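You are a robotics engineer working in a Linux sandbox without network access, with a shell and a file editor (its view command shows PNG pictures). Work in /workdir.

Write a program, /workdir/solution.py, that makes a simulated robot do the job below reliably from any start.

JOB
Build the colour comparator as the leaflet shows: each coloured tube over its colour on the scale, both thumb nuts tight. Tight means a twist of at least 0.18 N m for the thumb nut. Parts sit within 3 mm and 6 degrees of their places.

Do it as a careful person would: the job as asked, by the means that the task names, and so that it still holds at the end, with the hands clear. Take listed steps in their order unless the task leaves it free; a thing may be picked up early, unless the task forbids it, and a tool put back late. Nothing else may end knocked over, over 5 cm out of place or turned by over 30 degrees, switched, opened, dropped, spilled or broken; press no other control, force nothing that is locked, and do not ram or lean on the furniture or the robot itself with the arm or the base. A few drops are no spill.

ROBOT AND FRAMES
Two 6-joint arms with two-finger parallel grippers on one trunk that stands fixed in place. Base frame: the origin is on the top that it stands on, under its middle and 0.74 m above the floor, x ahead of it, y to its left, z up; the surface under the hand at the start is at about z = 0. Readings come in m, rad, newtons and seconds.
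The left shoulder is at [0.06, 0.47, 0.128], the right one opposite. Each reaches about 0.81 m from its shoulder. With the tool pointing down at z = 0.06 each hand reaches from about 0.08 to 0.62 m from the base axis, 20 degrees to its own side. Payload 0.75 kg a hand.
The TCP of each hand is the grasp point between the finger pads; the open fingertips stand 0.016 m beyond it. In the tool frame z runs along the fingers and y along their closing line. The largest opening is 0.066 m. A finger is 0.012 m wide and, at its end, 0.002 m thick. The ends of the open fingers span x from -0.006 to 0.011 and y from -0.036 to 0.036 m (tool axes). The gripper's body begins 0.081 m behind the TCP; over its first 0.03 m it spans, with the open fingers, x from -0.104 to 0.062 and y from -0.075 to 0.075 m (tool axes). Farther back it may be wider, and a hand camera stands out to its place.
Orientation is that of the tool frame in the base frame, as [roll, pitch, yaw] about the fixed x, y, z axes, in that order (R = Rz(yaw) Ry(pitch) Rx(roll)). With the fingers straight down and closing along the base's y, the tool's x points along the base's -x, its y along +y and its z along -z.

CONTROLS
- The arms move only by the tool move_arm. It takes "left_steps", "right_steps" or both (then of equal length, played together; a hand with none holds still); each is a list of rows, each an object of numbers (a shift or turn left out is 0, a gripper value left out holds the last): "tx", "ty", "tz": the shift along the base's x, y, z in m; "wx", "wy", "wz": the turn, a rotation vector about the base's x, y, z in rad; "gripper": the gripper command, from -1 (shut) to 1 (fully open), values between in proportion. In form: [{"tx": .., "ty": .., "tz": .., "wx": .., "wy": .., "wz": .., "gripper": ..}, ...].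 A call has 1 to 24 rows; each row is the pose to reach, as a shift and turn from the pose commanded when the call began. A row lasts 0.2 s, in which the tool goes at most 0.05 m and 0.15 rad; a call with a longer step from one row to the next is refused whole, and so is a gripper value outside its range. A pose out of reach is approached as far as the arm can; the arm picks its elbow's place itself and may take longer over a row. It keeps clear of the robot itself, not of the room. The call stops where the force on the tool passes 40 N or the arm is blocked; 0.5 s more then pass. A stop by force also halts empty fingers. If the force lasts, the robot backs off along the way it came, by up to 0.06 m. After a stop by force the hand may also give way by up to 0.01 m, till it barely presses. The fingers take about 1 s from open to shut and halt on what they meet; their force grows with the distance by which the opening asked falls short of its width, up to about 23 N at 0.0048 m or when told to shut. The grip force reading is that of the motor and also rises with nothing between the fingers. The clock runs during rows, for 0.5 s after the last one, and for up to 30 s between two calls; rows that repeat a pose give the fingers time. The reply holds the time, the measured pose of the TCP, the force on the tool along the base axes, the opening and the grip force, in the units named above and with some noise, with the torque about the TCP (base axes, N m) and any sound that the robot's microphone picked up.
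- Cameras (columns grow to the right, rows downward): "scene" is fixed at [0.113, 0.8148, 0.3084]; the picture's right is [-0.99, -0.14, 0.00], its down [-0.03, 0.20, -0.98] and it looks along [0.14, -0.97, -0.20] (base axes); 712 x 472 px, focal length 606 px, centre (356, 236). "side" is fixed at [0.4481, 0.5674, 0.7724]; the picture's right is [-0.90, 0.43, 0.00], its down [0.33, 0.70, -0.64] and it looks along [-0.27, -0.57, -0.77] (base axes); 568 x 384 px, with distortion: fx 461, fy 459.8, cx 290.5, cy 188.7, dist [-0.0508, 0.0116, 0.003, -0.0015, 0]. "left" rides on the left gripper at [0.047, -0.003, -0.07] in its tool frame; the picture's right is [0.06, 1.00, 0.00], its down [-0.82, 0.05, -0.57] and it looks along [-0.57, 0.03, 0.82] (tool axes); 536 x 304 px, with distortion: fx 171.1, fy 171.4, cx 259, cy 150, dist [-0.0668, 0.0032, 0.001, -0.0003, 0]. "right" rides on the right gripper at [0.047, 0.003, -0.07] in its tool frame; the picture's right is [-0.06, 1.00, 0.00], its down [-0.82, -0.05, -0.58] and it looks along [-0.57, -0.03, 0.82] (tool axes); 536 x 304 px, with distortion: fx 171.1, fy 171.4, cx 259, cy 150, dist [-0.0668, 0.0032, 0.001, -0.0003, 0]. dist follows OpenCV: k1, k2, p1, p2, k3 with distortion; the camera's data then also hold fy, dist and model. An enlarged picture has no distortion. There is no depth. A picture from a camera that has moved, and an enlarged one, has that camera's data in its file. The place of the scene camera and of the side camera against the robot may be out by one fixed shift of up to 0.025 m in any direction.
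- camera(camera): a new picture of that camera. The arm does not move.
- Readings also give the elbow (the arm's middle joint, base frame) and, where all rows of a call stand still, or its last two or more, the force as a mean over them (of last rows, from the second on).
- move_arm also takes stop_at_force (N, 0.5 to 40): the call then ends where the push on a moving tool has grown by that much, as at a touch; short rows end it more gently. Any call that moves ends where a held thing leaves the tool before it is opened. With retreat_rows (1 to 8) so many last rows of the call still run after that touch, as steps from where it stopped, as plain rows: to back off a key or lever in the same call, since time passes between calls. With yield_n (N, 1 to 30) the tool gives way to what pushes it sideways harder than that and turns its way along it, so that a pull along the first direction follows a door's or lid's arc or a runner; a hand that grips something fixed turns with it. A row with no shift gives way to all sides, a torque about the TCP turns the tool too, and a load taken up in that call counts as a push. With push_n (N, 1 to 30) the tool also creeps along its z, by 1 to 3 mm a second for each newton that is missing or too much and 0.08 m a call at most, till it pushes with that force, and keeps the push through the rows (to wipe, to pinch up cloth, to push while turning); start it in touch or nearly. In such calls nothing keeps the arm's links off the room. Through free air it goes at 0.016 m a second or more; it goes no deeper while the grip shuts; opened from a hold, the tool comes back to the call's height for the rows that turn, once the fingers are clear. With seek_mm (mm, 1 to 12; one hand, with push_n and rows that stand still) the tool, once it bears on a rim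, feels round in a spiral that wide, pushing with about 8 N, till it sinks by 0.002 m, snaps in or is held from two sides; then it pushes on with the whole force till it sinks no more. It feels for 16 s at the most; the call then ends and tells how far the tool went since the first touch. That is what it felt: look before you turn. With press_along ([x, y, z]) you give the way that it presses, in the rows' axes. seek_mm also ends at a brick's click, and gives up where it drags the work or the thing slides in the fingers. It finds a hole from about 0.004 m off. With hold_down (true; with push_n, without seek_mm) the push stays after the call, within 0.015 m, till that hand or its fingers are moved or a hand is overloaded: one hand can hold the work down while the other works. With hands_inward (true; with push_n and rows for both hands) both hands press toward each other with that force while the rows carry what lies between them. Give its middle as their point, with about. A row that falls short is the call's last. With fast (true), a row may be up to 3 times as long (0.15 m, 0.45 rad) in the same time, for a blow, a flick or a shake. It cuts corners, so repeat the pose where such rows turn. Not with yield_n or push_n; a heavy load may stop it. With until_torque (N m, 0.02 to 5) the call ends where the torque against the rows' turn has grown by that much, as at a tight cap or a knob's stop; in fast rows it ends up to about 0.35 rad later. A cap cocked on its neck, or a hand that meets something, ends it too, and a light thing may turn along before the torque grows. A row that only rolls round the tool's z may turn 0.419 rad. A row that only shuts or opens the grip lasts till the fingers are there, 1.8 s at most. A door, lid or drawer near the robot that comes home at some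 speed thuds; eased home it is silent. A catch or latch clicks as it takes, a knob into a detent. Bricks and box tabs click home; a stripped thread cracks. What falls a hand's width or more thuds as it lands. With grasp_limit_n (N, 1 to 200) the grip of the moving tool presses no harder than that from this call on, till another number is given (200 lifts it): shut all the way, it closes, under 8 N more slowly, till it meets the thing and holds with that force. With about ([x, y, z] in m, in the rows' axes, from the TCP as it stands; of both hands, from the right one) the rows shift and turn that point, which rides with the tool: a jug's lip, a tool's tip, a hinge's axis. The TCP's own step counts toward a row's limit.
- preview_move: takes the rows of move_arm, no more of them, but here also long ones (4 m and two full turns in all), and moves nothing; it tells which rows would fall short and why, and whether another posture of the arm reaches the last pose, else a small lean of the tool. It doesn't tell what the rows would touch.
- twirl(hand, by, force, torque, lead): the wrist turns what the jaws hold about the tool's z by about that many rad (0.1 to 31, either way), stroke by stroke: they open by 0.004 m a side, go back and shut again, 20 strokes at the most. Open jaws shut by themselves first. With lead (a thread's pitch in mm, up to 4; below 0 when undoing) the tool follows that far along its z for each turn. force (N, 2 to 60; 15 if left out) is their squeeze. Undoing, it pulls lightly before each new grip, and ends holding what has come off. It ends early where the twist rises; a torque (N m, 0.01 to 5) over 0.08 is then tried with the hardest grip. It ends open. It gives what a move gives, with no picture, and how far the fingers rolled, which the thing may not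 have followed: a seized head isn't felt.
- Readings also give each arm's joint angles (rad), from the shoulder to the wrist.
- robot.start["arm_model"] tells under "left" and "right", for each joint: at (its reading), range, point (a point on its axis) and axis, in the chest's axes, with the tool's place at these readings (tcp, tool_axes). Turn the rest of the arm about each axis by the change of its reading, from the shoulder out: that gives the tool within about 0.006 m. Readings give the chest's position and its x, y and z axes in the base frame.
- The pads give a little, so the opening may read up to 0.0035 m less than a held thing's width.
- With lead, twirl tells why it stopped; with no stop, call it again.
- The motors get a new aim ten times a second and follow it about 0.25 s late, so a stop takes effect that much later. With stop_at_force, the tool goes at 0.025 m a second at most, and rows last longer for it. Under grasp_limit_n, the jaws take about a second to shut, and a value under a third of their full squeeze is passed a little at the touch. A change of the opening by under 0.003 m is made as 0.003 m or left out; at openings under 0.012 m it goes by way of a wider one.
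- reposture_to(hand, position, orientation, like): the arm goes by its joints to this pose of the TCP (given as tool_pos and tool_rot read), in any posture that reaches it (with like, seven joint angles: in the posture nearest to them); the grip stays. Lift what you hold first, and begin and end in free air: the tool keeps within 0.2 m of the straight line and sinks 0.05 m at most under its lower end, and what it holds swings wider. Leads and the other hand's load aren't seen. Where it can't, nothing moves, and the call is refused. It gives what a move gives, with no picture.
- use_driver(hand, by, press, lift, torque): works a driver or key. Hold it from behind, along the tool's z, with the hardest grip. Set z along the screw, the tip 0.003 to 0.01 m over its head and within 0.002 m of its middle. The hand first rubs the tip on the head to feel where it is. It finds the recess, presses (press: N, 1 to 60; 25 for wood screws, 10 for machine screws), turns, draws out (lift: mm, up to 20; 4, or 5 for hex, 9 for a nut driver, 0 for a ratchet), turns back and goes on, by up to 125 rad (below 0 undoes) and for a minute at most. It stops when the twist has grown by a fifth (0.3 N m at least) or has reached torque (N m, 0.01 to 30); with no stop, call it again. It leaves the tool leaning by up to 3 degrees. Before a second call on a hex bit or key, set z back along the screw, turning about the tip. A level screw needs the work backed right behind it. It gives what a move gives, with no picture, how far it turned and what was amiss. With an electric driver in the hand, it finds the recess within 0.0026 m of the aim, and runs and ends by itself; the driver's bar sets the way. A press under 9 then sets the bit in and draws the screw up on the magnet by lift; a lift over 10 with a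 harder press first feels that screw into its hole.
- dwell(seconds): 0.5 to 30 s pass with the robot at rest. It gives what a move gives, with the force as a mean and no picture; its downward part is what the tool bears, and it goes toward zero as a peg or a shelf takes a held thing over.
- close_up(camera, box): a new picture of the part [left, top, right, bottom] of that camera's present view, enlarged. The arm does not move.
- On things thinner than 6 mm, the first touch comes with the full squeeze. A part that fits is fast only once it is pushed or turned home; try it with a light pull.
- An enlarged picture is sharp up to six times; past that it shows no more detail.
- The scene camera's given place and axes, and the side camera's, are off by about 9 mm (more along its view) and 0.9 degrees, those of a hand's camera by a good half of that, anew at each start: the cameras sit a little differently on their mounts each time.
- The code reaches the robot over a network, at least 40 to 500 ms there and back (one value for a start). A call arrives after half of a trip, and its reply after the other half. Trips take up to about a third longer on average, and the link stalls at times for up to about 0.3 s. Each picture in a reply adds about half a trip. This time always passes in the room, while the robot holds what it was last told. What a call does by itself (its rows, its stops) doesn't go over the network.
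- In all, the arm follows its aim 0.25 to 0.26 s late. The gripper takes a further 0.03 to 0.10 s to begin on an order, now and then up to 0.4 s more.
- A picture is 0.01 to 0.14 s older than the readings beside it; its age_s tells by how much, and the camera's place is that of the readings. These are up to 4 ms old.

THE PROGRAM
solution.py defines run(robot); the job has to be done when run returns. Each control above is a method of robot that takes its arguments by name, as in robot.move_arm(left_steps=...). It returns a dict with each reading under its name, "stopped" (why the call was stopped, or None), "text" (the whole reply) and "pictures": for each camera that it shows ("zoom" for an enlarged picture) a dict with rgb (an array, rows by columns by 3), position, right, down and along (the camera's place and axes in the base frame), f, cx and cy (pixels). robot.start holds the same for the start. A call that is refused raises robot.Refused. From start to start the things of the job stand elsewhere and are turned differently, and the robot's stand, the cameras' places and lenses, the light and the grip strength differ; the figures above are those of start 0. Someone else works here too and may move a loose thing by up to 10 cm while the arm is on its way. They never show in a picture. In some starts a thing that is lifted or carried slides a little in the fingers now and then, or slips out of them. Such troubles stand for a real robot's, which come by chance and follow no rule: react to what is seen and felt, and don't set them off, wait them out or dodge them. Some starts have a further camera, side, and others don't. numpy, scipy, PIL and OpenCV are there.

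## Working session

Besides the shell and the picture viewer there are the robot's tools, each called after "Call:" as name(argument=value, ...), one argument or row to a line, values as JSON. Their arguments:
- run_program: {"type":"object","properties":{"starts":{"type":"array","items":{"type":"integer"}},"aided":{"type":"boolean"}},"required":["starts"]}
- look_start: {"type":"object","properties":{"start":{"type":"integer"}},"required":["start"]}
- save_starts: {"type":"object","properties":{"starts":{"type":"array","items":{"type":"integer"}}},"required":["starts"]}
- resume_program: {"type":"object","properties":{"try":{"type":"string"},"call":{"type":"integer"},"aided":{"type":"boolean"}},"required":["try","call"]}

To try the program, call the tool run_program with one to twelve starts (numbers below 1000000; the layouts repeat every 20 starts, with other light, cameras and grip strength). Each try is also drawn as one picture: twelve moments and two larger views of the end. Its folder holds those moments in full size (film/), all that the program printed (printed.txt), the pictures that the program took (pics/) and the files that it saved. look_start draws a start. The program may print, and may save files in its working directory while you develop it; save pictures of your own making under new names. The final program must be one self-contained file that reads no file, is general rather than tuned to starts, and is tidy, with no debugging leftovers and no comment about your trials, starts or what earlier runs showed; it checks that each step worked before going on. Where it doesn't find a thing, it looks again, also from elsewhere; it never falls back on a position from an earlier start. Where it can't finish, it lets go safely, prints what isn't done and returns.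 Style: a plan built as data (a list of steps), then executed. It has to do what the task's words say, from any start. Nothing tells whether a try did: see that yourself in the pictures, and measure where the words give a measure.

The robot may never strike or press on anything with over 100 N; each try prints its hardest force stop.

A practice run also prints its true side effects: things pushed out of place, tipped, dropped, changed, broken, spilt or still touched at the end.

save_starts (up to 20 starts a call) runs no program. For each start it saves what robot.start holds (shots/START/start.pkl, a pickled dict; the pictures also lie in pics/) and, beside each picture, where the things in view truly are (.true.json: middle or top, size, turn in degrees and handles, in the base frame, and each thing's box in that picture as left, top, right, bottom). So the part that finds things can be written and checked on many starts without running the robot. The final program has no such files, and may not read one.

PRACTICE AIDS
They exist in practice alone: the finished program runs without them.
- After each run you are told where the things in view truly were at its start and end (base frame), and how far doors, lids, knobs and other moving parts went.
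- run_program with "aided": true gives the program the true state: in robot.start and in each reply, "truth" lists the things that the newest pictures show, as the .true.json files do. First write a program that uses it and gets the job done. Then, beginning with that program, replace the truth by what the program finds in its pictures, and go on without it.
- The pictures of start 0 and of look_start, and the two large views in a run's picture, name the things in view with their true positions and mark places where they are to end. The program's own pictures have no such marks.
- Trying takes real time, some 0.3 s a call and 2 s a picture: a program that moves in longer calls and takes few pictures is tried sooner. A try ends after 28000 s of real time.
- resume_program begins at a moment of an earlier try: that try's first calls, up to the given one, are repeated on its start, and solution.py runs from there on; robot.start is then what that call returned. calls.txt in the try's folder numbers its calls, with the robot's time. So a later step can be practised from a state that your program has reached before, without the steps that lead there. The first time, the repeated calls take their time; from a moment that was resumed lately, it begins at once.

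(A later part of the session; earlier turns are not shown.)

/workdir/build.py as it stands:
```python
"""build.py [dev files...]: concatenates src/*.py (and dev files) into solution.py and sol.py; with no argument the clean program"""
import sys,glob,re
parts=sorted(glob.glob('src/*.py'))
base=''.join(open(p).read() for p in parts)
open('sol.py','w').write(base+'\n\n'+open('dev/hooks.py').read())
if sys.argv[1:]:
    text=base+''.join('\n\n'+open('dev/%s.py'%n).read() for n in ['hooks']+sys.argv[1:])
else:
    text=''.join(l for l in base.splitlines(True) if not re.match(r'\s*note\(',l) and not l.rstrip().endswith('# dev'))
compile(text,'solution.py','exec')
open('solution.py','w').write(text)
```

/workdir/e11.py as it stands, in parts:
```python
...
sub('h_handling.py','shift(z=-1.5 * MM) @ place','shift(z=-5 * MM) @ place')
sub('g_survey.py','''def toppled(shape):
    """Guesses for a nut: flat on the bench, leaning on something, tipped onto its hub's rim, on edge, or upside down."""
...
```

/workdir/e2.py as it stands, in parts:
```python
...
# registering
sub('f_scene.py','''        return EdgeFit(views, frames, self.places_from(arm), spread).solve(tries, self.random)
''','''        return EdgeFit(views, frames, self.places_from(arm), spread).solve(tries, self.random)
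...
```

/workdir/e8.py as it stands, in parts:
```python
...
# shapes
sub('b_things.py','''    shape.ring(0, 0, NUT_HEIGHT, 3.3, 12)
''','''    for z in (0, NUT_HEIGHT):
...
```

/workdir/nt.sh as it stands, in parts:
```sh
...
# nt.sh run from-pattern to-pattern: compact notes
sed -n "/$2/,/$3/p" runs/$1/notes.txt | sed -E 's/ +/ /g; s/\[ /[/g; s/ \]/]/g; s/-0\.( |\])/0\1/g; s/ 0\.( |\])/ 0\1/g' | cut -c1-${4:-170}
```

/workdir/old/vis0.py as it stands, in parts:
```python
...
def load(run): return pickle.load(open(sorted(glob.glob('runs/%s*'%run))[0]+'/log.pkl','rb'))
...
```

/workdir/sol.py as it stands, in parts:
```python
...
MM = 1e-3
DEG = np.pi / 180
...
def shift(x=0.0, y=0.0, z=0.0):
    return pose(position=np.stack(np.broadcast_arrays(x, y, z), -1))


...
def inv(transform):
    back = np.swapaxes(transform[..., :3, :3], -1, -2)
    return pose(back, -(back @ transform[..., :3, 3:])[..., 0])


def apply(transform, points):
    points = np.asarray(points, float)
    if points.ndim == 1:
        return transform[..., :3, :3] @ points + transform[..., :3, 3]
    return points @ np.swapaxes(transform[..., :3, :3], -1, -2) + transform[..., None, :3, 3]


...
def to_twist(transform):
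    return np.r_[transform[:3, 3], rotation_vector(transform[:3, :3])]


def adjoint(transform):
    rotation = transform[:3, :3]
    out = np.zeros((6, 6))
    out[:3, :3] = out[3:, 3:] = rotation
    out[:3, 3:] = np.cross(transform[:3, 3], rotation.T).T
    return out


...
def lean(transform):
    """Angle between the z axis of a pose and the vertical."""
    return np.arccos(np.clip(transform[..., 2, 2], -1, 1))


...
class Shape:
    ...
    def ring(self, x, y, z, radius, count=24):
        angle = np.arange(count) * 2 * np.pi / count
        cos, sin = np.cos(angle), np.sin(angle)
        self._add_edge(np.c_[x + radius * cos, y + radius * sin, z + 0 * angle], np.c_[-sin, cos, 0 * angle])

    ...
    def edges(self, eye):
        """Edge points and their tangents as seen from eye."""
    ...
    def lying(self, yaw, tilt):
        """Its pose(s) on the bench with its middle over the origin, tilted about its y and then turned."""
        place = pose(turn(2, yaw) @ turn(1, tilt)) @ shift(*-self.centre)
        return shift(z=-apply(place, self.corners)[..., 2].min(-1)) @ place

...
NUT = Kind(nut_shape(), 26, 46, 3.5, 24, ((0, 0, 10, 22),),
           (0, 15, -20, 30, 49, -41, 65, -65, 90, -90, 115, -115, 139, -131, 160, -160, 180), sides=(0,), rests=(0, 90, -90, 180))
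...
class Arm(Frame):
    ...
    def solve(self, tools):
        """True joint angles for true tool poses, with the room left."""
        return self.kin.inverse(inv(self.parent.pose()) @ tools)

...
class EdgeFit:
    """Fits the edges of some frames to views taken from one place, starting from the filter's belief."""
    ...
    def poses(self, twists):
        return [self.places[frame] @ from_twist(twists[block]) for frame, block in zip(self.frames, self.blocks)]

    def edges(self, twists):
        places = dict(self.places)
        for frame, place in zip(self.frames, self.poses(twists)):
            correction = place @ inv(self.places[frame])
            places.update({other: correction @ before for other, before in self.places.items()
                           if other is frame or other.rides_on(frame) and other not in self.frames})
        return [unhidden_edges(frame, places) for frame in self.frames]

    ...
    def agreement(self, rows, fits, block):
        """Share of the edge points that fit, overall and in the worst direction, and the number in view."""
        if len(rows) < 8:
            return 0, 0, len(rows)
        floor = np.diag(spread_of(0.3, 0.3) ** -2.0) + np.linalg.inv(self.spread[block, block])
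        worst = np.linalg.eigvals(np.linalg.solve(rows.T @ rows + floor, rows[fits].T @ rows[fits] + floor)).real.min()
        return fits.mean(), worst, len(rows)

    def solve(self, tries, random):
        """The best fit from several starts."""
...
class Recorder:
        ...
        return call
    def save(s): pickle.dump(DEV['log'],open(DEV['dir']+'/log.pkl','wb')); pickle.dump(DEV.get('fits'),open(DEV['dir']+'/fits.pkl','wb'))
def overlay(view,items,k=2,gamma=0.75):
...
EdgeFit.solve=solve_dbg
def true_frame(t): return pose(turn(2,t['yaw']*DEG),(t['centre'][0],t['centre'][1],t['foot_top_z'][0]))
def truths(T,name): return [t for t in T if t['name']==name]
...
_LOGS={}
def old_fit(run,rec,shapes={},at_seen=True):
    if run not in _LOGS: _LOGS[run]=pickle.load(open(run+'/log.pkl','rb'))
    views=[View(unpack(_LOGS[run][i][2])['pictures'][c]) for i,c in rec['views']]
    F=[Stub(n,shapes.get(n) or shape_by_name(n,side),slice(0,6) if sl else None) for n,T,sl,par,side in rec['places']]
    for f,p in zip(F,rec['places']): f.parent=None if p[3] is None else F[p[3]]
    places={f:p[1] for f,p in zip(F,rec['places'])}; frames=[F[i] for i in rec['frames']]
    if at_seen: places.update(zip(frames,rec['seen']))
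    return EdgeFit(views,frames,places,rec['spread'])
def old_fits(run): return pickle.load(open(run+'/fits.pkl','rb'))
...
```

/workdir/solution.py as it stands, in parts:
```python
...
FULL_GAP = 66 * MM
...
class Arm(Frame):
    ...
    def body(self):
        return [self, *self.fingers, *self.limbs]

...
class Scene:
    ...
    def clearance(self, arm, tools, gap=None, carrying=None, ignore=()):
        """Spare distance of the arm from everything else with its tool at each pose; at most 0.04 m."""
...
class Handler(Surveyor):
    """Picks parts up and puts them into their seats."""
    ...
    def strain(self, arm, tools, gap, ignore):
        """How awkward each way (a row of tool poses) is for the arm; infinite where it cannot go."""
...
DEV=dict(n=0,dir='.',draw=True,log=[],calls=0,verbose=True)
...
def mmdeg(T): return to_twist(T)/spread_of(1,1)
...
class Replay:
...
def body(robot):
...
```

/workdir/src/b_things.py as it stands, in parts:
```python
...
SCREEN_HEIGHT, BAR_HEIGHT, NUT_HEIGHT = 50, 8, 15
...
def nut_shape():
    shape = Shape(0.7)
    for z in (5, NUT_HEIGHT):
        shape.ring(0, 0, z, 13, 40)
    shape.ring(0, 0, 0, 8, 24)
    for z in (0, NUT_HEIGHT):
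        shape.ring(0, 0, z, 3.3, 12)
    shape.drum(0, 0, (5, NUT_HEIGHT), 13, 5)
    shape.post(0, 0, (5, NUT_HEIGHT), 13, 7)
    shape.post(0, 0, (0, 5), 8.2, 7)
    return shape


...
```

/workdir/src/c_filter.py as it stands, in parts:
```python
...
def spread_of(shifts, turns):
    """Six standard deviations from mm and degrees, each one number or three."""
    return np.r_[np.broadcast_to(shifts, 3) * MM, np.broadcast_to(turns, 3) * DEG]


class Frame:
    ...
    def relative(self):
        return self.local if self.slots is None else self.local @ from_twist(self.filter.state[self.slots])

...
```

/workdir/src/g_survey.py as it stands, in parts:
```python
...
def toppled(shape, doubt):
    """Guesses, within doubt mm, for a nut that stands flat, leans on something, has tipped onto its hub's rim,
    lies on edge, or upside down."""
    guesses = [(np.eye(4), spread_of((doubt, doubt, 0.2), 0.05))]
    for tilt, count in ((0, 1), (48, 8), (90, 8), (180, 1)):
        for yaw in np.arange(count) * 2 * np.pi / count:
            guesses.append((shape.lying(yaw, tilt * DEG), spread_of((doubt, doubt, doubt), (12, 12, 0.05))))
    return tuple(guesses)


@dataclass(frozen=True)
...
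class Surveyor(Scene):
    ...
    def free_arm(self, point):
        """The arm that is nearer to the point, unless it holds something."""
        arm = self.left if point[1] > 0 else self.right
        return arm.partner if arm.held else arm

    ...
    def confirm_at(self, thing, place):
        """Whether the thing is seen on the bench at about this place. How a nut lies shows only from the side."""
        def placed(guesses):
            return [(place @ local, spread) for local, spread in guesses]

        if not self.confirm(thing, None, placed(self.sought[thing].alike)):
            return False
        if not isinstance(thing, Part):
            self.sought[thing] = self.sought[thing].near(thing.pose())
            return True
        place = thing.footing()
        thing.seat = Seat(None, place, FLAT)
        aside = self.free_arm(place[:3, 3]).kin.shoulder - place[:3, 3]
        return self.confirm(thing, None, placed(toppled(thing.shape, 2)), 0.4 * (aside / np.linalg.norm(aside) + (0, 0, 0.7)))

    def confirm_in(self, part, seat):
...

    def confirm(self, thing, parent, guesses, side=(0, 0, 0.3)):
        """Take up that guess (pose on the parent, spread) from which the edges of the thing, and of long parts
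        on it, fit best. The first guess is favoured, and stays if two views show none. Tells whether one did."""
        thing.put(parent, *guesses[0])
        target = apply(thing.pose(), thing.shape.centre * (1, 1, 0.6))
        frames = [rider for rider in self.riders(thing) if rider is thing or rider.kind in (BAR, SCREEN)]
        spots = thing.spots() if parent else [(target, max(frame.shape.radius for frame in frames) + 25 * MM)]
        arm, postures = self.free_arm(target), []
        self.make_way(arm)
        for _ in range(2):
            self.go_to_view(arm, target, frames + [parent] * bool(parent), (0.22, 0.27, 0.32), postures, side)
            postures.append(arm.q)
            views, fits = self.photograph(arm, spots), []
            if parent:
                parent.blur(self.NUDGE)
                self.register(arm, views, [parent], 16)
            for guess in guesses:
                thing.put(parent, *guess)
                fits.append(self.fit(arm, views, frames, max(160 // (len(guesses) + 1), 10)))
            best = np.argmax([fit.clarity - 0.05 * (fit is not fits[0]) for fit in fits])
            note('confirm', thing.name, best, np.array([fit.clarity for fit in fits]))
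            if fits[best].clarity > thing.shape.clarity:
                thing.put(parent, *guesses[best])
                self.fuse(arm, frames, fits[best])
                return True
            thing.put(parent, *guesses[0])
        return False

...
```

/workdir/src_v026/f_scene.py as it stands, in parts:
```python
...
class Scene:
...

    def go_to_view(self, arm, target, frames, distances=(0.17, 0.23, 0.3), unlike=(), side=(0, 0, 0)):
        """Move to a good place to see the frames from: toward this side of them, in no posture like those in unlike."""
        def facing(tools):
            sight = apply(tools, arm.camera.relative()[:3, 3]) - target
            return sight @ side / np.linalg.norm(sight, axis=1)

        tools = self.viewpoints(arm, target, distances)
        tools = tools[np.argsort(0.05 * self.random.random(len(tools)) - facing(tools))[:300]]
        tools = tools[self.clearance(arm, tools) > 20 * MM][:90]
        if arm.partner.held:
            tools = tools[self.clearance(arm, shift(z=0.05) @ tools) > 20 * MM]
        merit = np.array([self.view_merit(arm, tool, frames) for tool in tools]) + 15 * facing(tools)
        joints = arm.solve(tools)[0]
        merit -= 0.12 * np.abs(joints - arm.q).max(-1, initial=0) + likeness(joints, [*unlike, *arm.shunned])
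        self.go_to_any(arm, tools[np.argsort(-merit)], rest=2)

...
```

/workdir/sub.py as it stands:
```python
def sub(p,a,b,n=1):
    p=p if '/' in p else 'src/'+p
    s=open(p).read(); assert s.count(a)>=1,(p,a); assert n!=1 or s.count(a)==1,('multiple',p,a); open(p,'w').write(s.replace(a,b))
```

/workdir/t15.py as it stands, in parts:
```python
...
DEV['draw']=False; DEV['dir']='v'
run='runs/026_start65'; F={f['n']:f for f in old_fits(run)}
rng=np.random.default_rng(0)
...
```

```bash
cd /workdir && cat > v/ed.py <<'EOF'
from sub import sub
sub('b_things.py','''        shape.ring(0, 0, z, 13, 40)
    shape.ring(0, 0, 0, 8, 24)
    for z in (0, NUT_HEIGHT):
        shape.ring(0, 0, z, 3.3, 12)
''','''        shape.ring(0, 0, z, 13, 32)
    for z, radius, count in ((0, 8, 12), (0, 4, 32), (NUT_HEIGHT, 3.3, 32)):
        shape.ring(0, 0, z, radius, count)
''')
sub('g_survey.py','''    """Guesses, within doubt mm, for a nut that stands flat, leans on something, has tipped onto its hub's rim,
    lies on edge, or upside down."""
    guesses = [(np.eye(4), spread_of((doubt, doubt, 0.2), 0.05))]
    for tilt, count in ((0, 1), (48, 8), (90, 8), (180, 1)):
        for yaw in np.arange(count) * 2 * np.pi / count:
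            guesses.append((shape.lying(yaw, tilt * DEG), spread_of((doubt, doubt, doubt), (12, 12, 0.05))))
    return tuple(guesses)
''','''    """Guesses, within doubt mm, for a nut that stands flat, leans on something, has tipped onto its hub's rim,
    lies on edge, or upside down."""
    guesses = [(np.eye(4), spread_of((doubt, doubt, 0.2), 0.05))]
    for tilt, count in ((0, 1), (48, 8), (90, 8), (180, 1)):
        for place in shape.lying(np.arange(count) * 2 * np.pi / count, tilt * DEG):
            motions = np.c_[adjoint(inv(place))[:, :3], adjoint(shift(*shape.centre))[:, 3:]]
            guesses.append((place, motions * spread_of((doubt, doubt, 1), (12, 12, 0.05))))
    return tuple(guesses)
''')
sub('f_scene.py','''    def go_to_view(self, arm, target, frames, distances=(0.17, 0.23, 0.3), unlike=(), side=(0, 0, 0)):
        """Move to a good place to see the frames from: toward this side of them, in no posture like those in unlike."""
        def facing(tools):
            sight = apply(tools, arm.camera.relative()[:3, 3]) - target
            return sight @ side / np.linalg.norm(sight, axis=1)
''','''    def go_to_view(self, arm, target, frames, distances=(0.17, 0.23, 0.3), unlike=(), side=(0, 0, 0), askew=0):
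        """Move to a good place to see the frames from, in no posture like those in unlike. A side draws the camera
        toward it, or to askew degrees off it, by its length."""
        def facing(tools):
            sight = apply(tools, arm.camera.relative()[:3, 3]) - target
            angle = np.arctan2(np.linalg.norm(np.cross(sight, side), axis=1), sight @ side)
            return np.linalg.norm(side) * np.cos(angle - askew * DEG)
''')
sub('g_survey.py','''        aside = self.free_arm(place[:3, 3]).kin.shoulder - place[:3, 3]
        return self.confirm(thing, None, placed(toppled(thing.shape, 2)), 0.4 * (aside / np.linalg.norm(aside) + (0, 0, 0.7)))
''','''        return self.confirm(thing, None, placed(toppled(thing.shape, 2)), side=(0, 0, 2), askew=42)
''')
sub('g_survey.py','''    def confirm(self, thing, parent, guesses, side=(0, 0, 0.3)):''','''    def confirm(self, thing, parent, guesses, side=(0, 0, 0.3), askew=0):''')
sub('g_survey.py','''(0.22, 0.27, 0.32), postures, side)''','''(0.22, 0.27, 0.32), postures, side, askew)''')
EOF
python3 v/ed.py 2>&1 || PYTHONPATH=. python3 v/ed.py; python3 build.py main flip; cat dev/fake.py
```

```text
"""kinematic stand-in for the robot: no pictures; looks succeed at once"""
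import sys; sys.path.insert(0,'.')
import solution as M
from solution import *
from scipy.spatial.transform import Rotation as Ro
class Sim:
    class Refused(Exception): pass
    def __init__(s,n):
        s.start=pickle.load(open('shots/%d/start.pkl'%n,'rb')); s.n=n; s.r={k:v for k,v in s.start.items() if k not in('pictures','arm_model','truth')}; s.r.setdefault('text',''); s.r.setdefault('stopped',None); s.rows=0; s.width=0.0
        s.cmd={h:pose(Ro.from_euler('xyz',s.r[h+'_tool_rot']).as_matrix(),s.r[h+'_tool_pos']) for h in('left','right')}
    def out(s):
        for h,T in s.cmd.items(): s.r[h+'_tool_pos']=T[:3,3].tolist(); s.r[h+'_tool_rot']=Ro.from_matrix(T[:3,:3]).as_euler('xyz').tolist()
        return dict(s.r)
    def move_arm(s,**k):
        for h in s.cmd:
            if h+'_steps' in k:
                prev=np.zeros(6); assert len(k[h+'_steps'])<=24
                for row in k[h+'_steps']:
                    x=np.array([row[a] for a in('tx','ty','tz','wx','wy','wz')]); s.rows+=1
                    assert np.linalg.norm(x[:3]-prev[:3])<0.05 and (Ro.from_rotvec(x[3:])*Ro.from_rotvec(prev[3:]).inv()).magnitude()<0.15,(x,prev); prev=x
                    if 'gripper' in row: s.r[h+'_finger_gap']=0.033*(row['gripper']+1) or s.width
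                T=s.cmd[h]; s.cmd[h]=pose(Ro.from_rotvec(x[3:]).as_matrix()@T[:3,:3],T[:3,3]+x[:3])
        return s.out()
    def preview_move(s,**k): return {'text':'every row is in reach'}
    def reposture_to(s,hand,position,orientation,like):
        s.cmd[hand]=pose(Ro.from_euler('xyz',orientation).as_matrix(),position); return s.out()
M.Arm.SAG=0; M.Arm.FRICTION=np.zeros(6)
M.Scene.look=lambda self,arm,frames,*a,**k:list(frames)
M.Scene.photograph=lambda *a,**k:[None]
M.Scene.register=lambda self,arm,views,frames,*a,**k:list(frames)
M.Scene.fit=lambda self,arm,views,frames,*a:Fit(0,0,0,np.ones((1,3)))
M.Scene.fuse=lambda *a:None
DEV['dir']=os.environ.get('FD','v')
def run_down(self):
    self.scene.robot.r.width=0.024; self.take_hold(self.first); self.arm.grip(0.038); self.nut.put(self.seat.holder,self.seat.local,np.zeros(6))
M.Tightening.run_down=run_down; M.Tightening.pull_tight=lambda *a:None
LEAF=pickle.load(open('dev/leaflets.pkl','rb'))
def candidates(S,thing):
    T=layout_truth(S.robot.r.n)
    if thing is S.leaflet: return [LEAF[S.robot.r.n]]
    t=truths(T,{'comparator block':'comparator block','tube rack':'red standard tube','parts rest':'top bar','thumb nut':'thumb nut'}[thing.name])[[t for t in S.things if t.name==thing.name].index(thing)]
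    return [on_table(*t['centre'][:2],t['yaw']*DEG)]
M.Surveyor.candidates=candidates
def read_colours(S,holder,patches,side):
    target=apply(holder.pose(),np.mean(patches,(0,1))*MM); arm=S.free_arm(target); S.park(arm.partner)
    side=holder.pose()[:3,:3]@side; S.go_to_view(arm,target,[holder],side=side); d=arm.camera.position()-target
    note('VIEW',holder.name,'%.0f'%(np.arccos(d@side/np.linalg.norm(d))/DEG))
    return dict(zip(HUES,range(7) if holder is S.block else (4,0,7,2,5,1,3)))
M.Surveyor.read_colours=read_colours
_pick=M.Handler.pick
def pick(self,part,seat):
    self.robot.r.width=(part.kind.width-1.2)*MM; _pick(self,part,seat)
M.Handler.pick=pick
def perform(S,step):
    try: step.action(S,*step.arguments)
    except Trouble as e:
        note('TROUBLE',e)
        if any(a.held for a in S.arms): raise
M.Job.perform=perform
if __name__=='__main__':
    open(DEV['dir']+'/notes.txt','w')
    for n in map(int,sys.argv[1:]):
        note('#### layout',n); s=Sim(n); M.run(s); print(n,'rows',s.rows)
```

```bash
cd /workdir && cat > t19.py <<'EOF'
from sol import *
import sys,collections,glob,sol
EdgeFit.solve=sol._solve
rng=np.random.default_rng(0)
for run in sys.argv[1:]:
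    F=collections.defaultdict(list)
    for f in old_fits(run):
        p=f['places'][f['frames'][0]]
        if p[0]=='thumb nut' and p[3] is None: F[f['call']].append(f)
    out=[]
    for c,fs in F.items():
        r=fs[0]; base=[p[1] for p in r['places'] if p[0]==''][0]
        if len(fs)<5:
            f=fs[0]; fit=old_fit(run,f,{'thumb nut':NUT.shape},at_seen=False).solve(8,rng)
            out.append('(%.0f>%.0f)'%(100*f['ag'][0][0],100*fit.agreement[0][0])); continue
        P=inv(base)@r['places'][r['frames'][0]][1]; cl=[];tl=[]
        for local,root in toppled(NUT.shape,7):
            E=old_fit(run,r,{'thumb nut':NUT.shape},at_seen=False); fr=E.frames[0]
            E.places[fr]=base@P@local; root=np.diag(root) if root.ndim==1 else root
            A=adjoint(inv(local)); E.spread=root@root.T+A@(r['spread']-np.diag(spread_of((6.5,6.5,0),0)**2)*0)@A.T*0+np.diag(spread_of(0.8,0.3)**2)
            fit=E.solve(10,rng); cl.append(fit.clarity); tl.append(lean(inv(base)@fit.poses[0])/DEG)
        b=np.argmax(np.array(cl)-0.05*(np.arange(len(cl))>0))
        out.append('[%d old %.0f new %.0f #%d tilt %.0f first %.0f]'%(c,100*max(np.mean(f['ag'][0][:2]) for f in fs),100*cl[b],b,tl[b],100*cl[0]))
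    print(run[-2:],*out,flush=True); sol._LOGS.clear()
EOF
export OMP_NUM_THREADS=1; (python3 t19.py runs/026_start6[0-4] > v/a.txt 2>&1 & python3 t19.py runs/026_start6[5-9] > v/b.txt 2>&1; wait); cat v/a.txt v/b.txt
```

```text
60 [85 old 88 new 89 #0 tilt 0 first 89] [89 old 88 new 81 #0 tilt 0 first 81] (93>95) (93>93) (99>98) (92>95) (97>95) (94>95) (92>92) (90>93) (88>91) (98>99) (97>98) (99>98) (98>98) (97>98) (99>99)
61 [88 old 89 new 87 #0 tilt 0 first 87] [92 old 90 new 85 #0 tilt 0 first 85] (96>95) (93>93) (99>96) (97>98) (96>96) (95>95) (97>95) (92>93) (92>93) (100>100) (97>95) (94>94) (96>95) (99>99)
62 [87 old 84 new 85 #0 tilt 0 first 85] [91 old 82 new 85 #0 tilt 0 first 85] (87>91) (92>94) (98>99) (97>98) (98>98) (97>95) (95>92) (80>75) (89>84) (97>95) (92>90) (93>91) (94>93) (94>92) (94>91)
63 [86 old 88 new 87 #0 tilt 0 first 87] [90 old 87 new 81 #0 tilt 0 first 81] (93>94) (90>93) (88>89) (89>88) (92>92) (92>90) (92>93) (92>93) (92>93) (93>95) (90>94) (98>99) (97>99) (97>98) (97>100) (98>98)
64 [86 old 89 new 90 #0 tilt 0 first 90] [90 old 83 new 84 #0 tilt 0 first 84] (90>89) (92>94) (98>96) (90>85) (90>78) (91>85) (93>95) (94>95) (77>74) (80>79) (99>99) (93>93) (95>90) (92>89) (97>95)
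65 [85 old 86 new 83 #0 tilt 0 first 83] [89 old 87 new 82 #0 tilt 0 first 82] (89>88) (91>89) (9>12) [615 old 18 new 30 #13 tilt 70 first 13] [620 old 19 new 46 #10 tilt 101 first 15] [654 old 82 new 68 #0 tilt 0 first 68]
66 [133 old 91 new 89 #0 tilt 0 first 89] [137 old 87 new 89 #0 tilt 0 first 89] (95>96) (94>97) (93>93) (91>93) (90>91) (92>93) (92>91) (89>89) (96>97) (94>97) (96>97) (95>93) (92>92) (92>93) (89>92) (90>88)
67 [87 old 86 new 86 #0 tilt 0 first 86] [91 old 89 new 91 #0 tilt 0 first 91] (92>89) (95>93) (93>83) (93>92) (94>95) (94>96) (80>87) (92>92) (91>93) (98>99) (90>88) (94>92) (92>87) (98>99) (95>98)
68 [86 old 86 new 89 #0 tilt 0 first 89] [90 old 87 new 87 #0 tilt 0 first 87] (93>95) (94>95) (100>99) (97>97) (98>94) (100>100) (100>100) (94>95) (93>95) (97>93) (89>91) (91>93) (84>89) (84>87)
69 [85 old 88 new 81 #0 tilt 0 first 81] [89 old 86 new 83 #0 tilt 0 first 83] (90>91) (91>92) (99>99) (96>97) (98>97) (98>98) (98>98) (93>93) (89>91) (96>95) (96>95) (94>88) (95>90) (94>90) (98>98) (97>98)
```

```bash
cd /workdir && cat > t20.py <<'EOF'
from sol import *
import sys,collections,glob,sol
EdgeFit.solve=sol._solve
rng=np.random.default_rng(0)
run='runs/026_start65'
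L=pickle.load(open(run+'/log.pkl','rb'))
for c in range(650,665):
    if c<len(L) and L[c][2].get('truth'): 
        T=truths(L[c][2]['truth'],'thumb nut'); 
        if T: print(c,L[c][0],[(t['centre'],t['tilt'],t['foot_top_z']) for t in T])
fs=[f for f in old_fits(run) if f['call']==654]; r=fs[0]; base=[p[1] for p in r['places'] if p[0]==''][0]
P=inv(base)@r['places'][r['frames'][0]][1]; print(P[:3,3])
ims=[]
for dz in (1,3):
  for k,(local,root) in enumerate(toppled(NUT.shape,7)):
    E=old_fit(run,r,{'thumb nut':NUT.shape},at_seen=False); fr=E.frames[0]
    E.places[fr]=base@P@local; root=np.diag(root) if root.ndim==1 else root*(1,1,dz,1,1,1)
    E.spread=root@root.T+np.diag(spread_of(0.8,0.3)**2)
    fit=E.solve(10 if k not in(0,1,18) else 30,rng); Q=inv(base)@fit.poses[0]
    if k in(0,1,18) or fit.clarity>0.5:
        print(dz,k,'%.2f'%fit.clarity,'%.0f'%(lean(Q)/DEG),apply(Q,NUT.shape.centre)/MM)
        if k in(0,18) and dz==3:
            tw=to_twist(inv(E.places[fr])@fit.poses[0]); ims.append(overlay(E.views[-1],list(zip(fit.poses,E.edges(tw))))[:,200:900])
cv2.imwrite('v/o.jpg',np.hstack(ims))
EOF
OMP_NUM_THREADS=1 python3 t20.py
```

```text
650 camera [([0.414, -0.364, 0.008], 0, [0.0, 0.015]), ([0.427, -0.124, 0.009], 171, [-0.001, 0.02])]
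652 move_arm [([0.414, -0.364, 0.008], 0, [0.0, 0.015]), ([0.427, -0.124, 0.009], 171, [-0.001, 0.02])]
653 camera [([0.414, -0.364, 0.008], 0, [0.0, 0.015]), ([0.427, -0.124, 0.009], 171, [-0.001, 0.02])]
654 close_up [([0.414, -0.364, 0.008], 0, [0.0, 0.015]), ([0.427, -0.124, 0.009], 171, [-0.001, 0.02])]
655 reposture_to [([0.414, -0.364, 0.008], 0, [0.0, 0.015]), ([0.427, -0.124, 0.009], 171, [-0.001, 0.02])]
656 reposture_to [([0.414, -0.364, 0.008], 0, [0.0, 0.015]), ([0.427, -0.124, 0.009], 171, [-0.001, 0.02])]
657 reposture_to [([0.414, -0.364, 0.008], 0, [0.0, 0.015]), ([0.427, -0.124, 0.009], 171, [-0.001, 0.02])]
658 reposture_to [([0.414, -0.364, 0.008], 0, [0.0, 0.015]), ([0.427, -0.124, 0.009], 171, [-0.001, 0.02])]
659 reposture_to [([0.414, -0.364, 0.008], 0, [0.0, 0.015]), ([0.427, -0.124, 0.009], 171, [-0.001, 0.02])]
660 reposture_to [([0.414, -0.364, 0.008], 0, [0.0, 0.015]), ([0.427, -0.124, 0.009], 171, [-0.001, 0.02])]
661 reposture_to [([0.414, -0.364, 0.008], 0, [0.0, 0.015]), ([0.427, -0.124, 0.009], 171, [-0.001, 0.02])]
662 reposture_to [([0.414, -0.364, 0.008], 0, [0.0, 0.015]), ([0.427, -0.124, 0.009], 171, [-0.001, 0.02])]
663 reposture_to [([0.414, -0.364, 0.008], 0, [0.0, 0.015]), ([0.427, -0.124, 0.009], 171, [-0.001, 0.02])]
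664 reposture_to [([0.414, -0.364, 0.008], 0, [0.0, 0.015]), ([0.427, -0.124, 0.009], 171, [-0.001, 0.02])]
[ 0.43 -0.12 -0.  ]
1 0 0.68 0 [ 426.67 -121.85    5.5 ]
1 1 0.75 9 [ 426.56 -122.84    5.43]
1 2 0.50 87 [ 431.01 -125.08   10.13]
1 4 0.72 19 [ 426.44 -125.15    6.47]
1 5 0.51 25 [ 428.4  -124.02    9.43]
1 13 0.52 94 [ 430.87 -124.53   12.51]
1 18 0.36 145 [ 424.38 -124.57    7.33]
3 0 0.67 0 [ 426.67 -121.85    5.5 ]
3 1 0.83 8 [ 426.54 -123.21    2.22]
3 5 0.53 19 [ 427.92 -124.72    3.73]
3 13 0.53 95 [ 430.93 -124.35   15.68]
3 14 0.53 91 [ 431.58 -123.47    9.86]
3 18 0.35 173 [ 431.54 -130.06    1.23]
```

View /workdir/v/o.jpg

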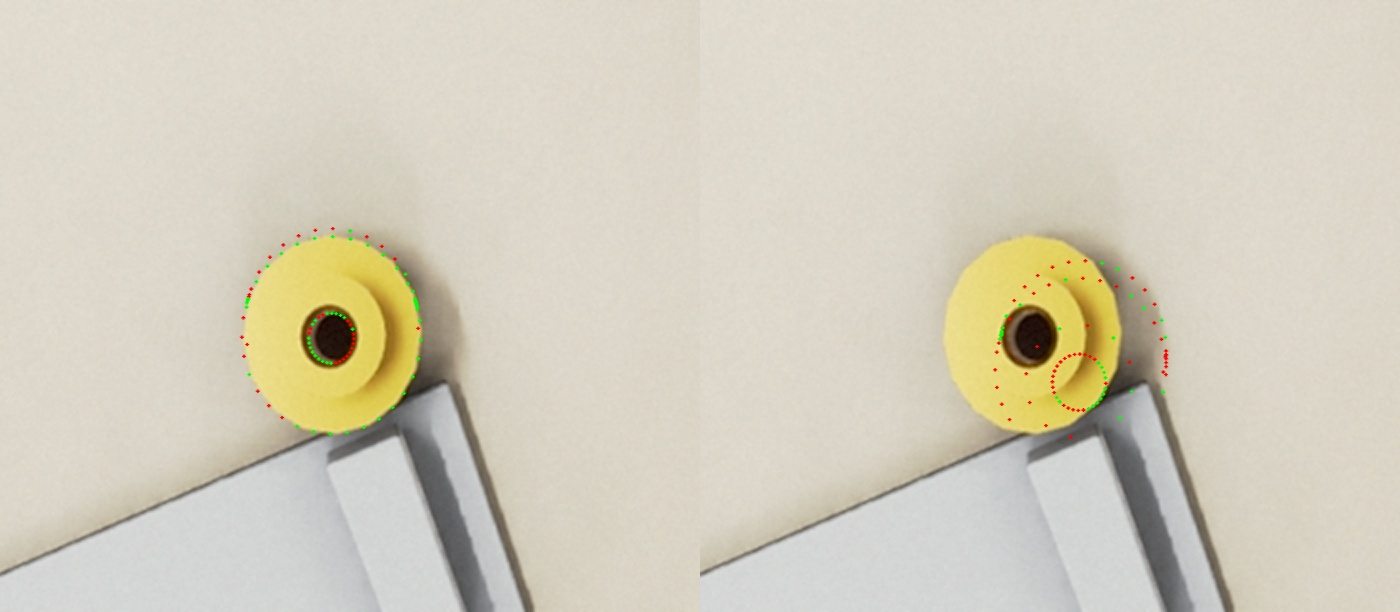

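```bash
cd /workdir && PYTHONPATH=. python3 -c "
from sub import sub
sub('g_survey.py','spread_of((doubt, doubt, 1), (12, 12, 0.05))','spread_of((doubt, doubt, doubt / 2), (12, 12, 0.05))')
" && python3 build.py main flip
```

```text
(no output)
```

Call:
run_program(
  starts=[80,89,93],
  aided=true,
)

```text
start 80: the program ran to its end; ended at 291 s after 219 calls; force stops 0; side effects: none; picture: runs/029_start80/film.png
truly, at the start (base frame, m): comparator block middle [0.275, -0.053, 0.057], turned -99.0 degrees; red standard tube middle [0.232, 0.264, 0.04], turned -60.0 degrees; orange standard tube middle [0.155, 0.277, 0.04], turned -60.0 degrees; yellow standard tube middle [0.284, 0.294, 0.04], turned -60.0 degrees; green standard tube middle [0.205, 0.191, 0.04], turned -60.0 degrees; teal standard tube middle [0.257, 0.221, 0.04], turned -60.0 degrees; blue standard tube middle [0.18, 0.234, 0.04], turned -60.0 degrees; purple standard tube middle [0.207, 0.307, 0.04], turned -60.0 degrees; long sample cell middle [0.259, 0.337, 0.064], turned -60.0 degrees; long sample cell middle [0.309, 0.251, 0.064], turned -60.0 degrees; milky screen middle [0.331, -0.308, 0.029], turned 179.0 degrees; top bar middle [0.332, -0.26, 0.018], turned 179.0 degrees; thumb nut middle [0.219, -0.402, 0.008], turned 1.0 degrees; thumb nut middle [0.404, -0.057, 0.008], turned 106.0 degrees; tube block middle [0.232, 0.264, 0.014], turned -60.0 degrees; parts rest middle [0.331, -0.283, 0.01], turned 179.0 degrees
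truly, at the end (base frame, m): comparator block middle [0.276, -0.053, 0.057], turned -99.0 degrees; red standard tube middle [0.232, 0.264, 0.04], turned -60.0 degrees; orange standard tube middle [0.155, 0.277, 0.04], turned -60.0 degrees; yellow standard tube middle [0.284, 0.294, 0.04], turned -60.0 degrees; green standard tube middle [0.205, 0.191, 0.04], turned -60.0 degrees; teal standard tube middle [0.257, 0.221, 0.04], turned -60.0 degrees; blue standard tube middle [0.18, 0.234, 0.04], turned -60.0 degrees; purple standard tube middle [0.207, 0.307, 0.04], turned -60.0 degrees; long sample cell middle [0.259, 0.337, 0.064], turned -60.0 degrees; long sample cell middle [0.309, 0.251, 0.064], turned -60.0 degrees; milky screen middle [0.331, -0.308, 0.029], turned 179.0 degrees; top bar middle [0.332, -0.26, 0.018], turned 179.0 degrees; thumb nut middle [0.252, -0.185, 0.115], turned 111.0 degrees; thumb nut middle [0.295, 0.079, 0.115], turned -136.0 degrees; parts rest middle [0.331, -0.283, 0.01], turned 179.0 degrees; tube block middle [0.232, 0.264, 0.014], turned -60.0 degrees
calls 219 cpu 42

start 89: the program ran to its end; ended at 747 s after 441 calls; force stops 0; side effects: none; picture: runs/029_start89/film.png
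truly, at the start (base frame, m): comparator block middle [0.193, -0.062, 0.057], turned -93.0 degrees; red standard tube middle [0.152, 0.228, 0.04], turned -85.0 degrees; orange standard tube middle [0.088, 0.272, 0.04], turned -85.0 degrees; yellow standard tube middle [0.212, 0.233, 0.04], turned -85.0 degrees; green standard tube middle [0.097, 0.173, 0.04], turned -85.0 degrees; teal standard tube middle [0.157, 0.178, 0.04], turned -85.0 degrees; blue standard tube middle [0.092, 0.222, 0.04], turned -85.0 degrees; purple standard tube middle [0.148, 0.278, 0.04], turned -85.0 degrees; long sample cell middle [0.207, 0.283, 0.064], turned -85.0 degrees; long sample cell middle [0.216, 0.184, 0.064], turned -85.0 degrees; milky screen middle [0.204, -0.362, 0.029], turned 169.0 degrees; top bar middle [0.213, -0.315, 0.018], turned 169.0 degrees; thumb nut middle [0.102, -0.179, 0.008], turned -46.0 degrees; thumb nut middle [0.308, -0.041, 0.008], turned -39.0 degrees; leaflet middle [0.502, -0.038, 0.133], turned -98.0 degrees; tube block middle [0.152, 0.228, 0.014], turned -85.0 degrees
truly, at the end (base frame, m): comparator block middle [0.192, -0.063, 0.057], turned -93.0 degrees; red standard tube middle [0.152, 0.228, 0.04], turned -85.0 degrees; orange standard tube middle [0.088, 0.272, 0.04], turned -85.0 degrees; yellow standard tube middle [0.212, 0.233, 0.04], turned -85.0 degrees; green standard tube middle [0.097, 0.173, 0.04], turned -85.0 degrees; teal standard tube middle [0.157, 0.178, 0.04], turned -85.0 degrees; blue standard tube middle [0.092, 0.222, 0.04], turned -85.0 degrees; purple standard tube middle [0.148, 0.278, 0.04], turned -85.0 degrees; long sample cell middle [0.207, 0.283, 0.064], turned -85.0 degrees; long sample cell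 middle [0.216, 0.184, 0.064], turned -85.0 degrees; milky screen middle [0.204, -0.362, 0.029], turned 169.0 degrees; top bar middle [0.213, -0.315, 0.018], turned 169.0 degrees; thumb nut middle [0.183, -0.197, 0.115], turned 169.0 degrees; thumb nut middle [0.197, 0.07, 0.115], turned 50.0 degrees; parts rest middle [0.209, -0.337, 0.01], turned 169.0 degrees; tube block middle [0.152, 0.228, 0.014], turned -85.0 degrees
trouble: the thumb nut is not seen where it should be
calls 441 cpu 103

start 93: the program ran to its end; ended at 566 s after 371 calls; force stops 0; side effects: none; picture: runs/029_start93/film.png
truly, at the start (base frame, m): comparator block middle [0.288, -0.038, 0.057], turned 178.0 degrees; red standard tube middle [0.421, 0.198, 0.04], turned -61.0 degrees; orange standard tube middle [0.344, 0.212, 0.04], turned -61.0 degrees; yellow standard tube middle [0.474, 0.227, 0.04], turned -61.0 degrees; green standard tube middle [0.394, 0.125, 0.04], turned -61.0 degrees; teal standard tube middle [0.446, 0.154, 0.04], turned -61.0 degrees; blue standard tube middle [0.369, 0.168, 0.04], turned -61.0 degrees; purple standard tube middle [0.397, 0.241, 0.04], turned -61.0 degrees; long sample cell middle [0.449, 0.271, 0.064], turned -61.0 degrees; long sample cell middle [0.498, 0.183, 0.064], turned -61.0 degrees; milky screen middle [0.365, -0.351, 0.029], turned 173.0 degrees; top bar middle [0.371, -0.303, 0.018], turned 173.0 degrees; thumb nut middle [0.331, -0.14, 0.008], turned 31.0 degrees; thumb nut middle [0.39, -0.154, 0.008], turned -121.0 degrees; tube block middle [0.421, 0.198, 0.014], turned -61.0 degrees; parts rest middle [0.368, -0.326, 0.01], turned 173.0 degrees
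truly, at the end (base frame, m): comparator block middle [0.288, -0.038, 0.057], turned 178.0 degrees; red standard tube middle [0.421, 0.198, 0.04], turned -61.0 degrees; orange standard tube middle [0.344, 0.212, 0.04], turned -61.0 degrees; yellow standard tube middle [0.474, 0.227, 0.04], turned -61.0 degrees; green standard tube middle [0.394, 0.125, 0.04], turned -61.0 degrees; teal standard tube middle [0.446, 0.154, 0.04], turned -61.0 degrees; blue standard tube middle [0.369, 0.168, 0.04], turned -61.0 degrees; purple standard tube middle [0.397, 0.241, 0.04], turned -61.0 degrees; long sample cell middle [0.449, 0.271, 0.064], turned -61.0 degrees; long sample cell middle [0.498, 0.183, 0.064], turned -61.0 degrees; milky screen middle [0.365, -0.351, 0.029], turned 173.0 degrees; top bar middle [0.371, -0.303, 0.018], turned 173.0 degrees; thumb nut middle [0.155, -0.031, 0.115], turned -129.0 degrees; thumb nut middle [0.422, -0.041, 0.115], turned -176.0 degrees; parts rest middle [0.368, -0.326, 0.01], turned 173.0 degrees; tube block middle [0.421, 0.198, 0.014], turned -61.0 degrees
trouble: the left arm found no free way
calls 371 cpu 93
```

```bash
cd /workdir && for s in 80 89 93; do echo "#### $s"; grep -E 'STEP (stage|recover)|STAGED|TROUBLE|==|set down|confirm thumb|relay' runs/029_start$s/notes.txt | sed -E 's/ +/ /g; s/0\.([0-9])/.\1/g' | cut -c1-150; done
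```

```text
#### 80
[88] confirm thumb nut 0 [.85 .83 .36 .38 .4 .52 .37 .35 .27 .3 .39 .44 .39 .38 .32 .39 .46 .4 .49]
[92] confirm thumb nut 0 [.87 .86 .45 .38 .25 .42 .38 .37 .39 .42 .4 .28 .37 .3 .44 .32 .52 .34 .56]
[96] confirm thumb nut 0 [.89 .84 .44 .27 .19 .8 .61 .37 .28 .29 .45 .43 .42 .41 .44 .4 .44 .45 .24]
[100] confirm thumb nut 0 [.91 .88 .5 .29 .39 .39 .66 .57 .45 .41 .29 .31 .34 .45 .31 .4 .5 .4 .56]
[100] STEP stage
[100] == thumb_nut left strain 3.5 tilt 41 at [ 6.76 0. 16.23]
[116] TROUBLE staging there is no free spot for the thumb nut
[118] STEP recover
[152] STEP stage
[152] == thumb_nut right strain 3.9 tilt 41 at [ 6.76 0. 16.23]
[168] TROUBLE staging there is no free spot for the thumb nut
[170] STEP recover
#### 89
[85] confirm thumb nut 0 [.88 .82 .37 .35 .36 .3 .35 .78 .87 .35 .44 .45 .46 .47 .4 .44 .47 .38 .52]
[89] confirm thumb nut 0 [.93 .92 .39 .42 .37 .4 .4 .39 .6 .45 .4 .44 .4 .36 .5 .54 .41 .33 .58]
[93] confirm thumb nut 0 [.87 .85 .47 .34 .49 .28 .84 .29 .32 .45 .4 .39 .36 .45 .45 .41 .5 .46 .56]
[97] confirm thumb nut 0 [.94 .9 .9 .47 .39 .38 .46 .38 .32 .92 .44 .34 .42 .37 .54 .55 .52 .43 .57]
[97] STEP stage
[97] == thumb_nut left strain 3.4 tilt 41 at [ 6.76 0. 16.23]
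[115] set down -90 [345.82 122.38 13. ] onward 25.07349051386253
[124] confirm thumb nut 14 [.23 .32 .28 .27 .23 .25 .35 .31 .26 .19 .5 .51 .4 .71 .72 .69 .43 .26 .25]
[128] confirm thumb nut 13 [.38 .38 .37 .39 .32 .36 .32 .32 .36 .27 .39 .24 .47 .82 .79 .33 .36 .24 .37]
[128] STAGED 91
[128] == thumb_nut left strain 25.4 tilt 131 at [ 4.73 0. -5.79]
[143] set down 180 [275.42 83.11 15. ] onward 25.49997700574465
[152] confirm thumb nut 18 [.69 .69 .39 .19 .23 .26 .24 .29 .13 .17 .42 .41 .43 .44 .43 .43 .26 .41 .75]
[156] confirm thumb nut 18 [.5 .61 .37 .42 .44 .25 .38 .43 .37 .34 .31 .39 .27 .4 .32 .43 .34 .36 .83]
[156] STAGED 179
[156] STEP recover
[156] == thumb_nut right strain 26.1 tilt 131 at [ 4.73 0. -5.79]
[172] relay
[175] set down -90 [316.68 -17.21 13. ] onward 4.05330875931012
[180] == thumb_nut left strain 4.1 tilt 49 at [-4.73 0. 2.79]
[188] TROUBLE the thumb nut is not seen where it should be
[197] confirm thumb nut 11 [.34 .29 .34 .47 .25 .21 .21 .61 .54 .24 .35 .8 .78 .49 .45 .49 .73 .42 .23]
[201] confirm thumb nut 11 [.39 .47 .52 .46 .51 .49 .43 .55 .47 .5 .91 .92 .47 .32 .49 .52 .51 .44 .36]
[201] == thumb_nut left strain 6.4 tilt 41 at [ 6.76 0. 16.23]
[256] STEP stage
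[256] == thumb_nut right strain 4.2 tilt 41 at [ 6.76 0. 16.23]
[275] set down -90 [357.68 206.24 13. ] onward 26.419992950350007
[287] confirm thumb nut 17 [.29 .22 .27 .26 .19 .22 .27 .25 .21 .21 .66 .36 .34 .54 .51 .25 .3 .66 .28]
[291] confirm thumb nut 10 [.29 .17 .62 .24 .24 .28 .23 .28 .2 .26 .67 .31 .29 .66 .66 .27 .35 .65 .32]
[326] confirm thumb nut 16 [.21 .27 .14 .33 .28 .22 .24 .41 .27 .28 .43 .57 .55 .36 .44 .6 .76 .31 .28]
[330] confirm thumb nut 10 [.28 .46 .66 .39 .35 .37 .46 .46 .47 .45 .7 .31 .29 .48 .5 .36 .46 .66 .42]
[330] STAGED 90
[330] == thumb_nut left strain 26.7 tilt 131 at [ 4.73 0. -5.79]
[347] set down 180 [276.22 16.57 15. ] onward 25.53545095507029
[356] confirm thumb nut 0 [.66 .69 .32 .32 .26 .29 .16 .29 .46 .27 .47 .41 .27 .41 .45 .42 .33 .28 .69]
[360] confirm thumb nut 18 [.65 .62 .22 .27 .3 .42 .06 .47 .13 .31 .43 .35 .32 .39 .41 .18 .41 .36 .72]
[364] confirm thumb nut 18 [.5 .59 .4 .36 .33 .35 .38 .33 .36 .29 .27 .37 .3 .36 .4 .42 .35 .29 .8 ]
[364] STAGED 179
[364] STEP recover
[364] == thumb_nut right strain 26.0 tilt 131 at [ 4.73 0. -5.79]
[380] relay
[383] set down -90 [331.55 -25.07 13. ] onward 3.8327925504850455
[388] == thumb_nut left strain 3.8 tilt 49 at [-4.73 0. 2.79]
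#### 93
[88] confirm thumb nut 0 [.91 .81 .35 .31 .76 .84 .31 .81 .3 .31 .47 .43 .41 .42 .42 .32 .36 .38 .51]
[92] confirm thumb nut 0 [.86 .84 .47 .4 .63 .44 .41 .34 .34 .34 .41 .38 .39 .38 .46 .39 .52 .31 .52]
[96] confirm thumb nut 0 [.9 .84 .3 .3 .25 .28 .56 .24 .21 .32 .42 .45 .37 .34 .41 .4 .3 .4 .5 ]
[100] confirm thumb nut 0 [.9 .88 .36 .35 .35 .92 .37 .36 .34 .46 .39 .4 .45 .47 .44 .43 .35 .41 .58]
[100] STEP stage
[100] == thumb_nut right strain 3.4 tilt 41 at [ 6.76 0. 16.23]
[116] set down -90 [143.27 121.9 13. ] onward 25.254279129061644
[127] confirm thumb nut 14 [.41 .46 .51 .14 .45 .31 .32 .29 .37 .52 .5 .33 .41 .63 .73 .37 .52 .4 .44]
[131] confirm thumb nut 14 [.46 .53 .47 .48 .4 .5 .5 .48 .34 .37 .69 .44 .37 .32 .86 .39 .41 .37 .53]
[131] STAGED 90
[131] == thumb_nut left strain 25.5 tilt 131 at [ 4.73 0. -5.79]
[148] set down 180 [232.52 74.02 15. ] onward 25.507312517834748
[157] confirm thumb nut 0 [.83 .78 .27 .33 .3 .31 .34 .43 .41 .32 .56 .47 .37 .47 .42 .48 .42 .54 .81]
[161] confirm thumb nut 18 [.54 .64 .5 .46 .37 .34 .4 .3 .45 .44 .35 .26 .36 .4 .37 .38 .37 .38 .84]
[161] STAGED 179
[161] STEP recover
[161] == thumb_nut left strain 25.9 tilt 131 at [ 4.73 0. -5.79]
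[175] relay
[178] set down -90 [169.57 113.91 13. ] onward 3.7896063664453905
[183] == thumb_nut left strain 3.8 tilt 49 at [-4.73 0. 2.79]
[185] TROUBLE the left arm found no free way
[187] == thumb_nut left strain 4.2 tilt 41 at [ 6.76 0. 16.23]
[234] STEP stage
[234] == thumb_nut right strain 4.4 tilt 41 at [ 6.76 0. 16.23]
[252] set down -90 [ 128.77 -139.6 13. ] onward 25.258411844500813
[261] confirm thumb nut 14 [.39 .42 .54 .43 .49 .43 .28 .4 .36 .56 .52 .42 .4 .71 .85 .66 .24 .49 .22]
[265] confirm thumb nut 14 [.29 .47 .19 .34 .32 .42 .46 .39 .45 .43 .53 .33 .39 .38 .88 .38 .33 .34 .38]
[265] STAGED 91
[265] == thumb_nut right strain 25.5 tilt 131 at [ 4.73 0. -5.79]
[280] set down 180 [ 229.57 -137.3 15. ] onward 25.497074254361635
[289] confirm thumb nut 0 [.7 .27 .33 .27 .24 .23 .34 .39 .28 .28 .39 .35 .4 .35 .44 .45 .43 .24 .17]
[294] confirm thumb nut 0 [.73 .74 .38 .32 .12 .15 .29 .3 .26 .37 .24 .45 .49 .45 .34 .37 .52 .4 .77]
[298] confirm thumb nut 18 [.37 .62 .29 .39 .44 .43 .41 .3 .39 .44 .33 .34 .46 .34 .29 .3 .39 .36 .81]
[298] STAGED 180
[298] STEP recover
[298] == thumb_nut right strain 25.6 tilt 131 at [ 4.73 0. -5.79]
[312] relay
[314] set down -90 [ 162.92 -155.31 13. ] onward 3.6169361185159046
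[319] == thumb_nut right strain 3.6 tilt 49 at [-4.73 0. 2.79]
```

```bash
cd /workdir && cat > t21.py <<'EOF'
import solution as M
from solution import *
DEV['dir']='v'; DEV['draw']=False
def sd(self,arm,near,onward=None):
    part=arm.held; print('held',mmdeg(inv(part.relative())),'tilt',180-lean(inv(part.relative()))/DEG)
    x, y, yaw = self.random.uniform((0.12, -0.4, -np.pi), (0.48, 0.4, np.pi), (2000, 3)).T
    for rest in part.kind.rests:
        places = shift(x, y) @ part.shape.lying(yaw, rest * DEG)
        tools = places @ inv(part.relative())
        free = np.flatnonzero((np.pi - lean(tools) < self.MOST_LEAN) & (arm.solve(tools)[1] > 0.15))[:400]
        c=self.clearance(arm, shift(z=20 * MM) @ tools[free], FULL_GAP, ignore=arm.partner.body())
        print(rest,180-lean(tools[0])/DEG,len(free),np.sort(c)[-10:]/MM if len(c) else '')
        free=free[c>18*MM]
        ways = shift(z=np.array([0, 25]) * MM) @ tools[free, None]
        print(len(free),np.isfinite(self.strain(arm, ways, part.kind.opening * MM, [part])).sum(), self.clearance(arm,tools[free],part.kind.opening*MM,carrying=[],ignore=[part]+arm.partner.body())[:5]/MM)
    raise SystemExit
M.Handler.set_down=sd
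body(Replay('runs/029_start80'))
EOF
OMP_NUM_THREADS=1 python3 t21.py
```

```text
held [   5.13   -0.14   15.91    0.01 -139.51   -0.  ] tilt 40.49024546793723
90 130.4902454610031 0 
0 0 []
-90 49.5097545389969 400 [20. 20. 20. 20. 20. 20. 20. 20. 20. 20.]
53 0 [0.89 0.89 0.89 0.89 0.89]
```

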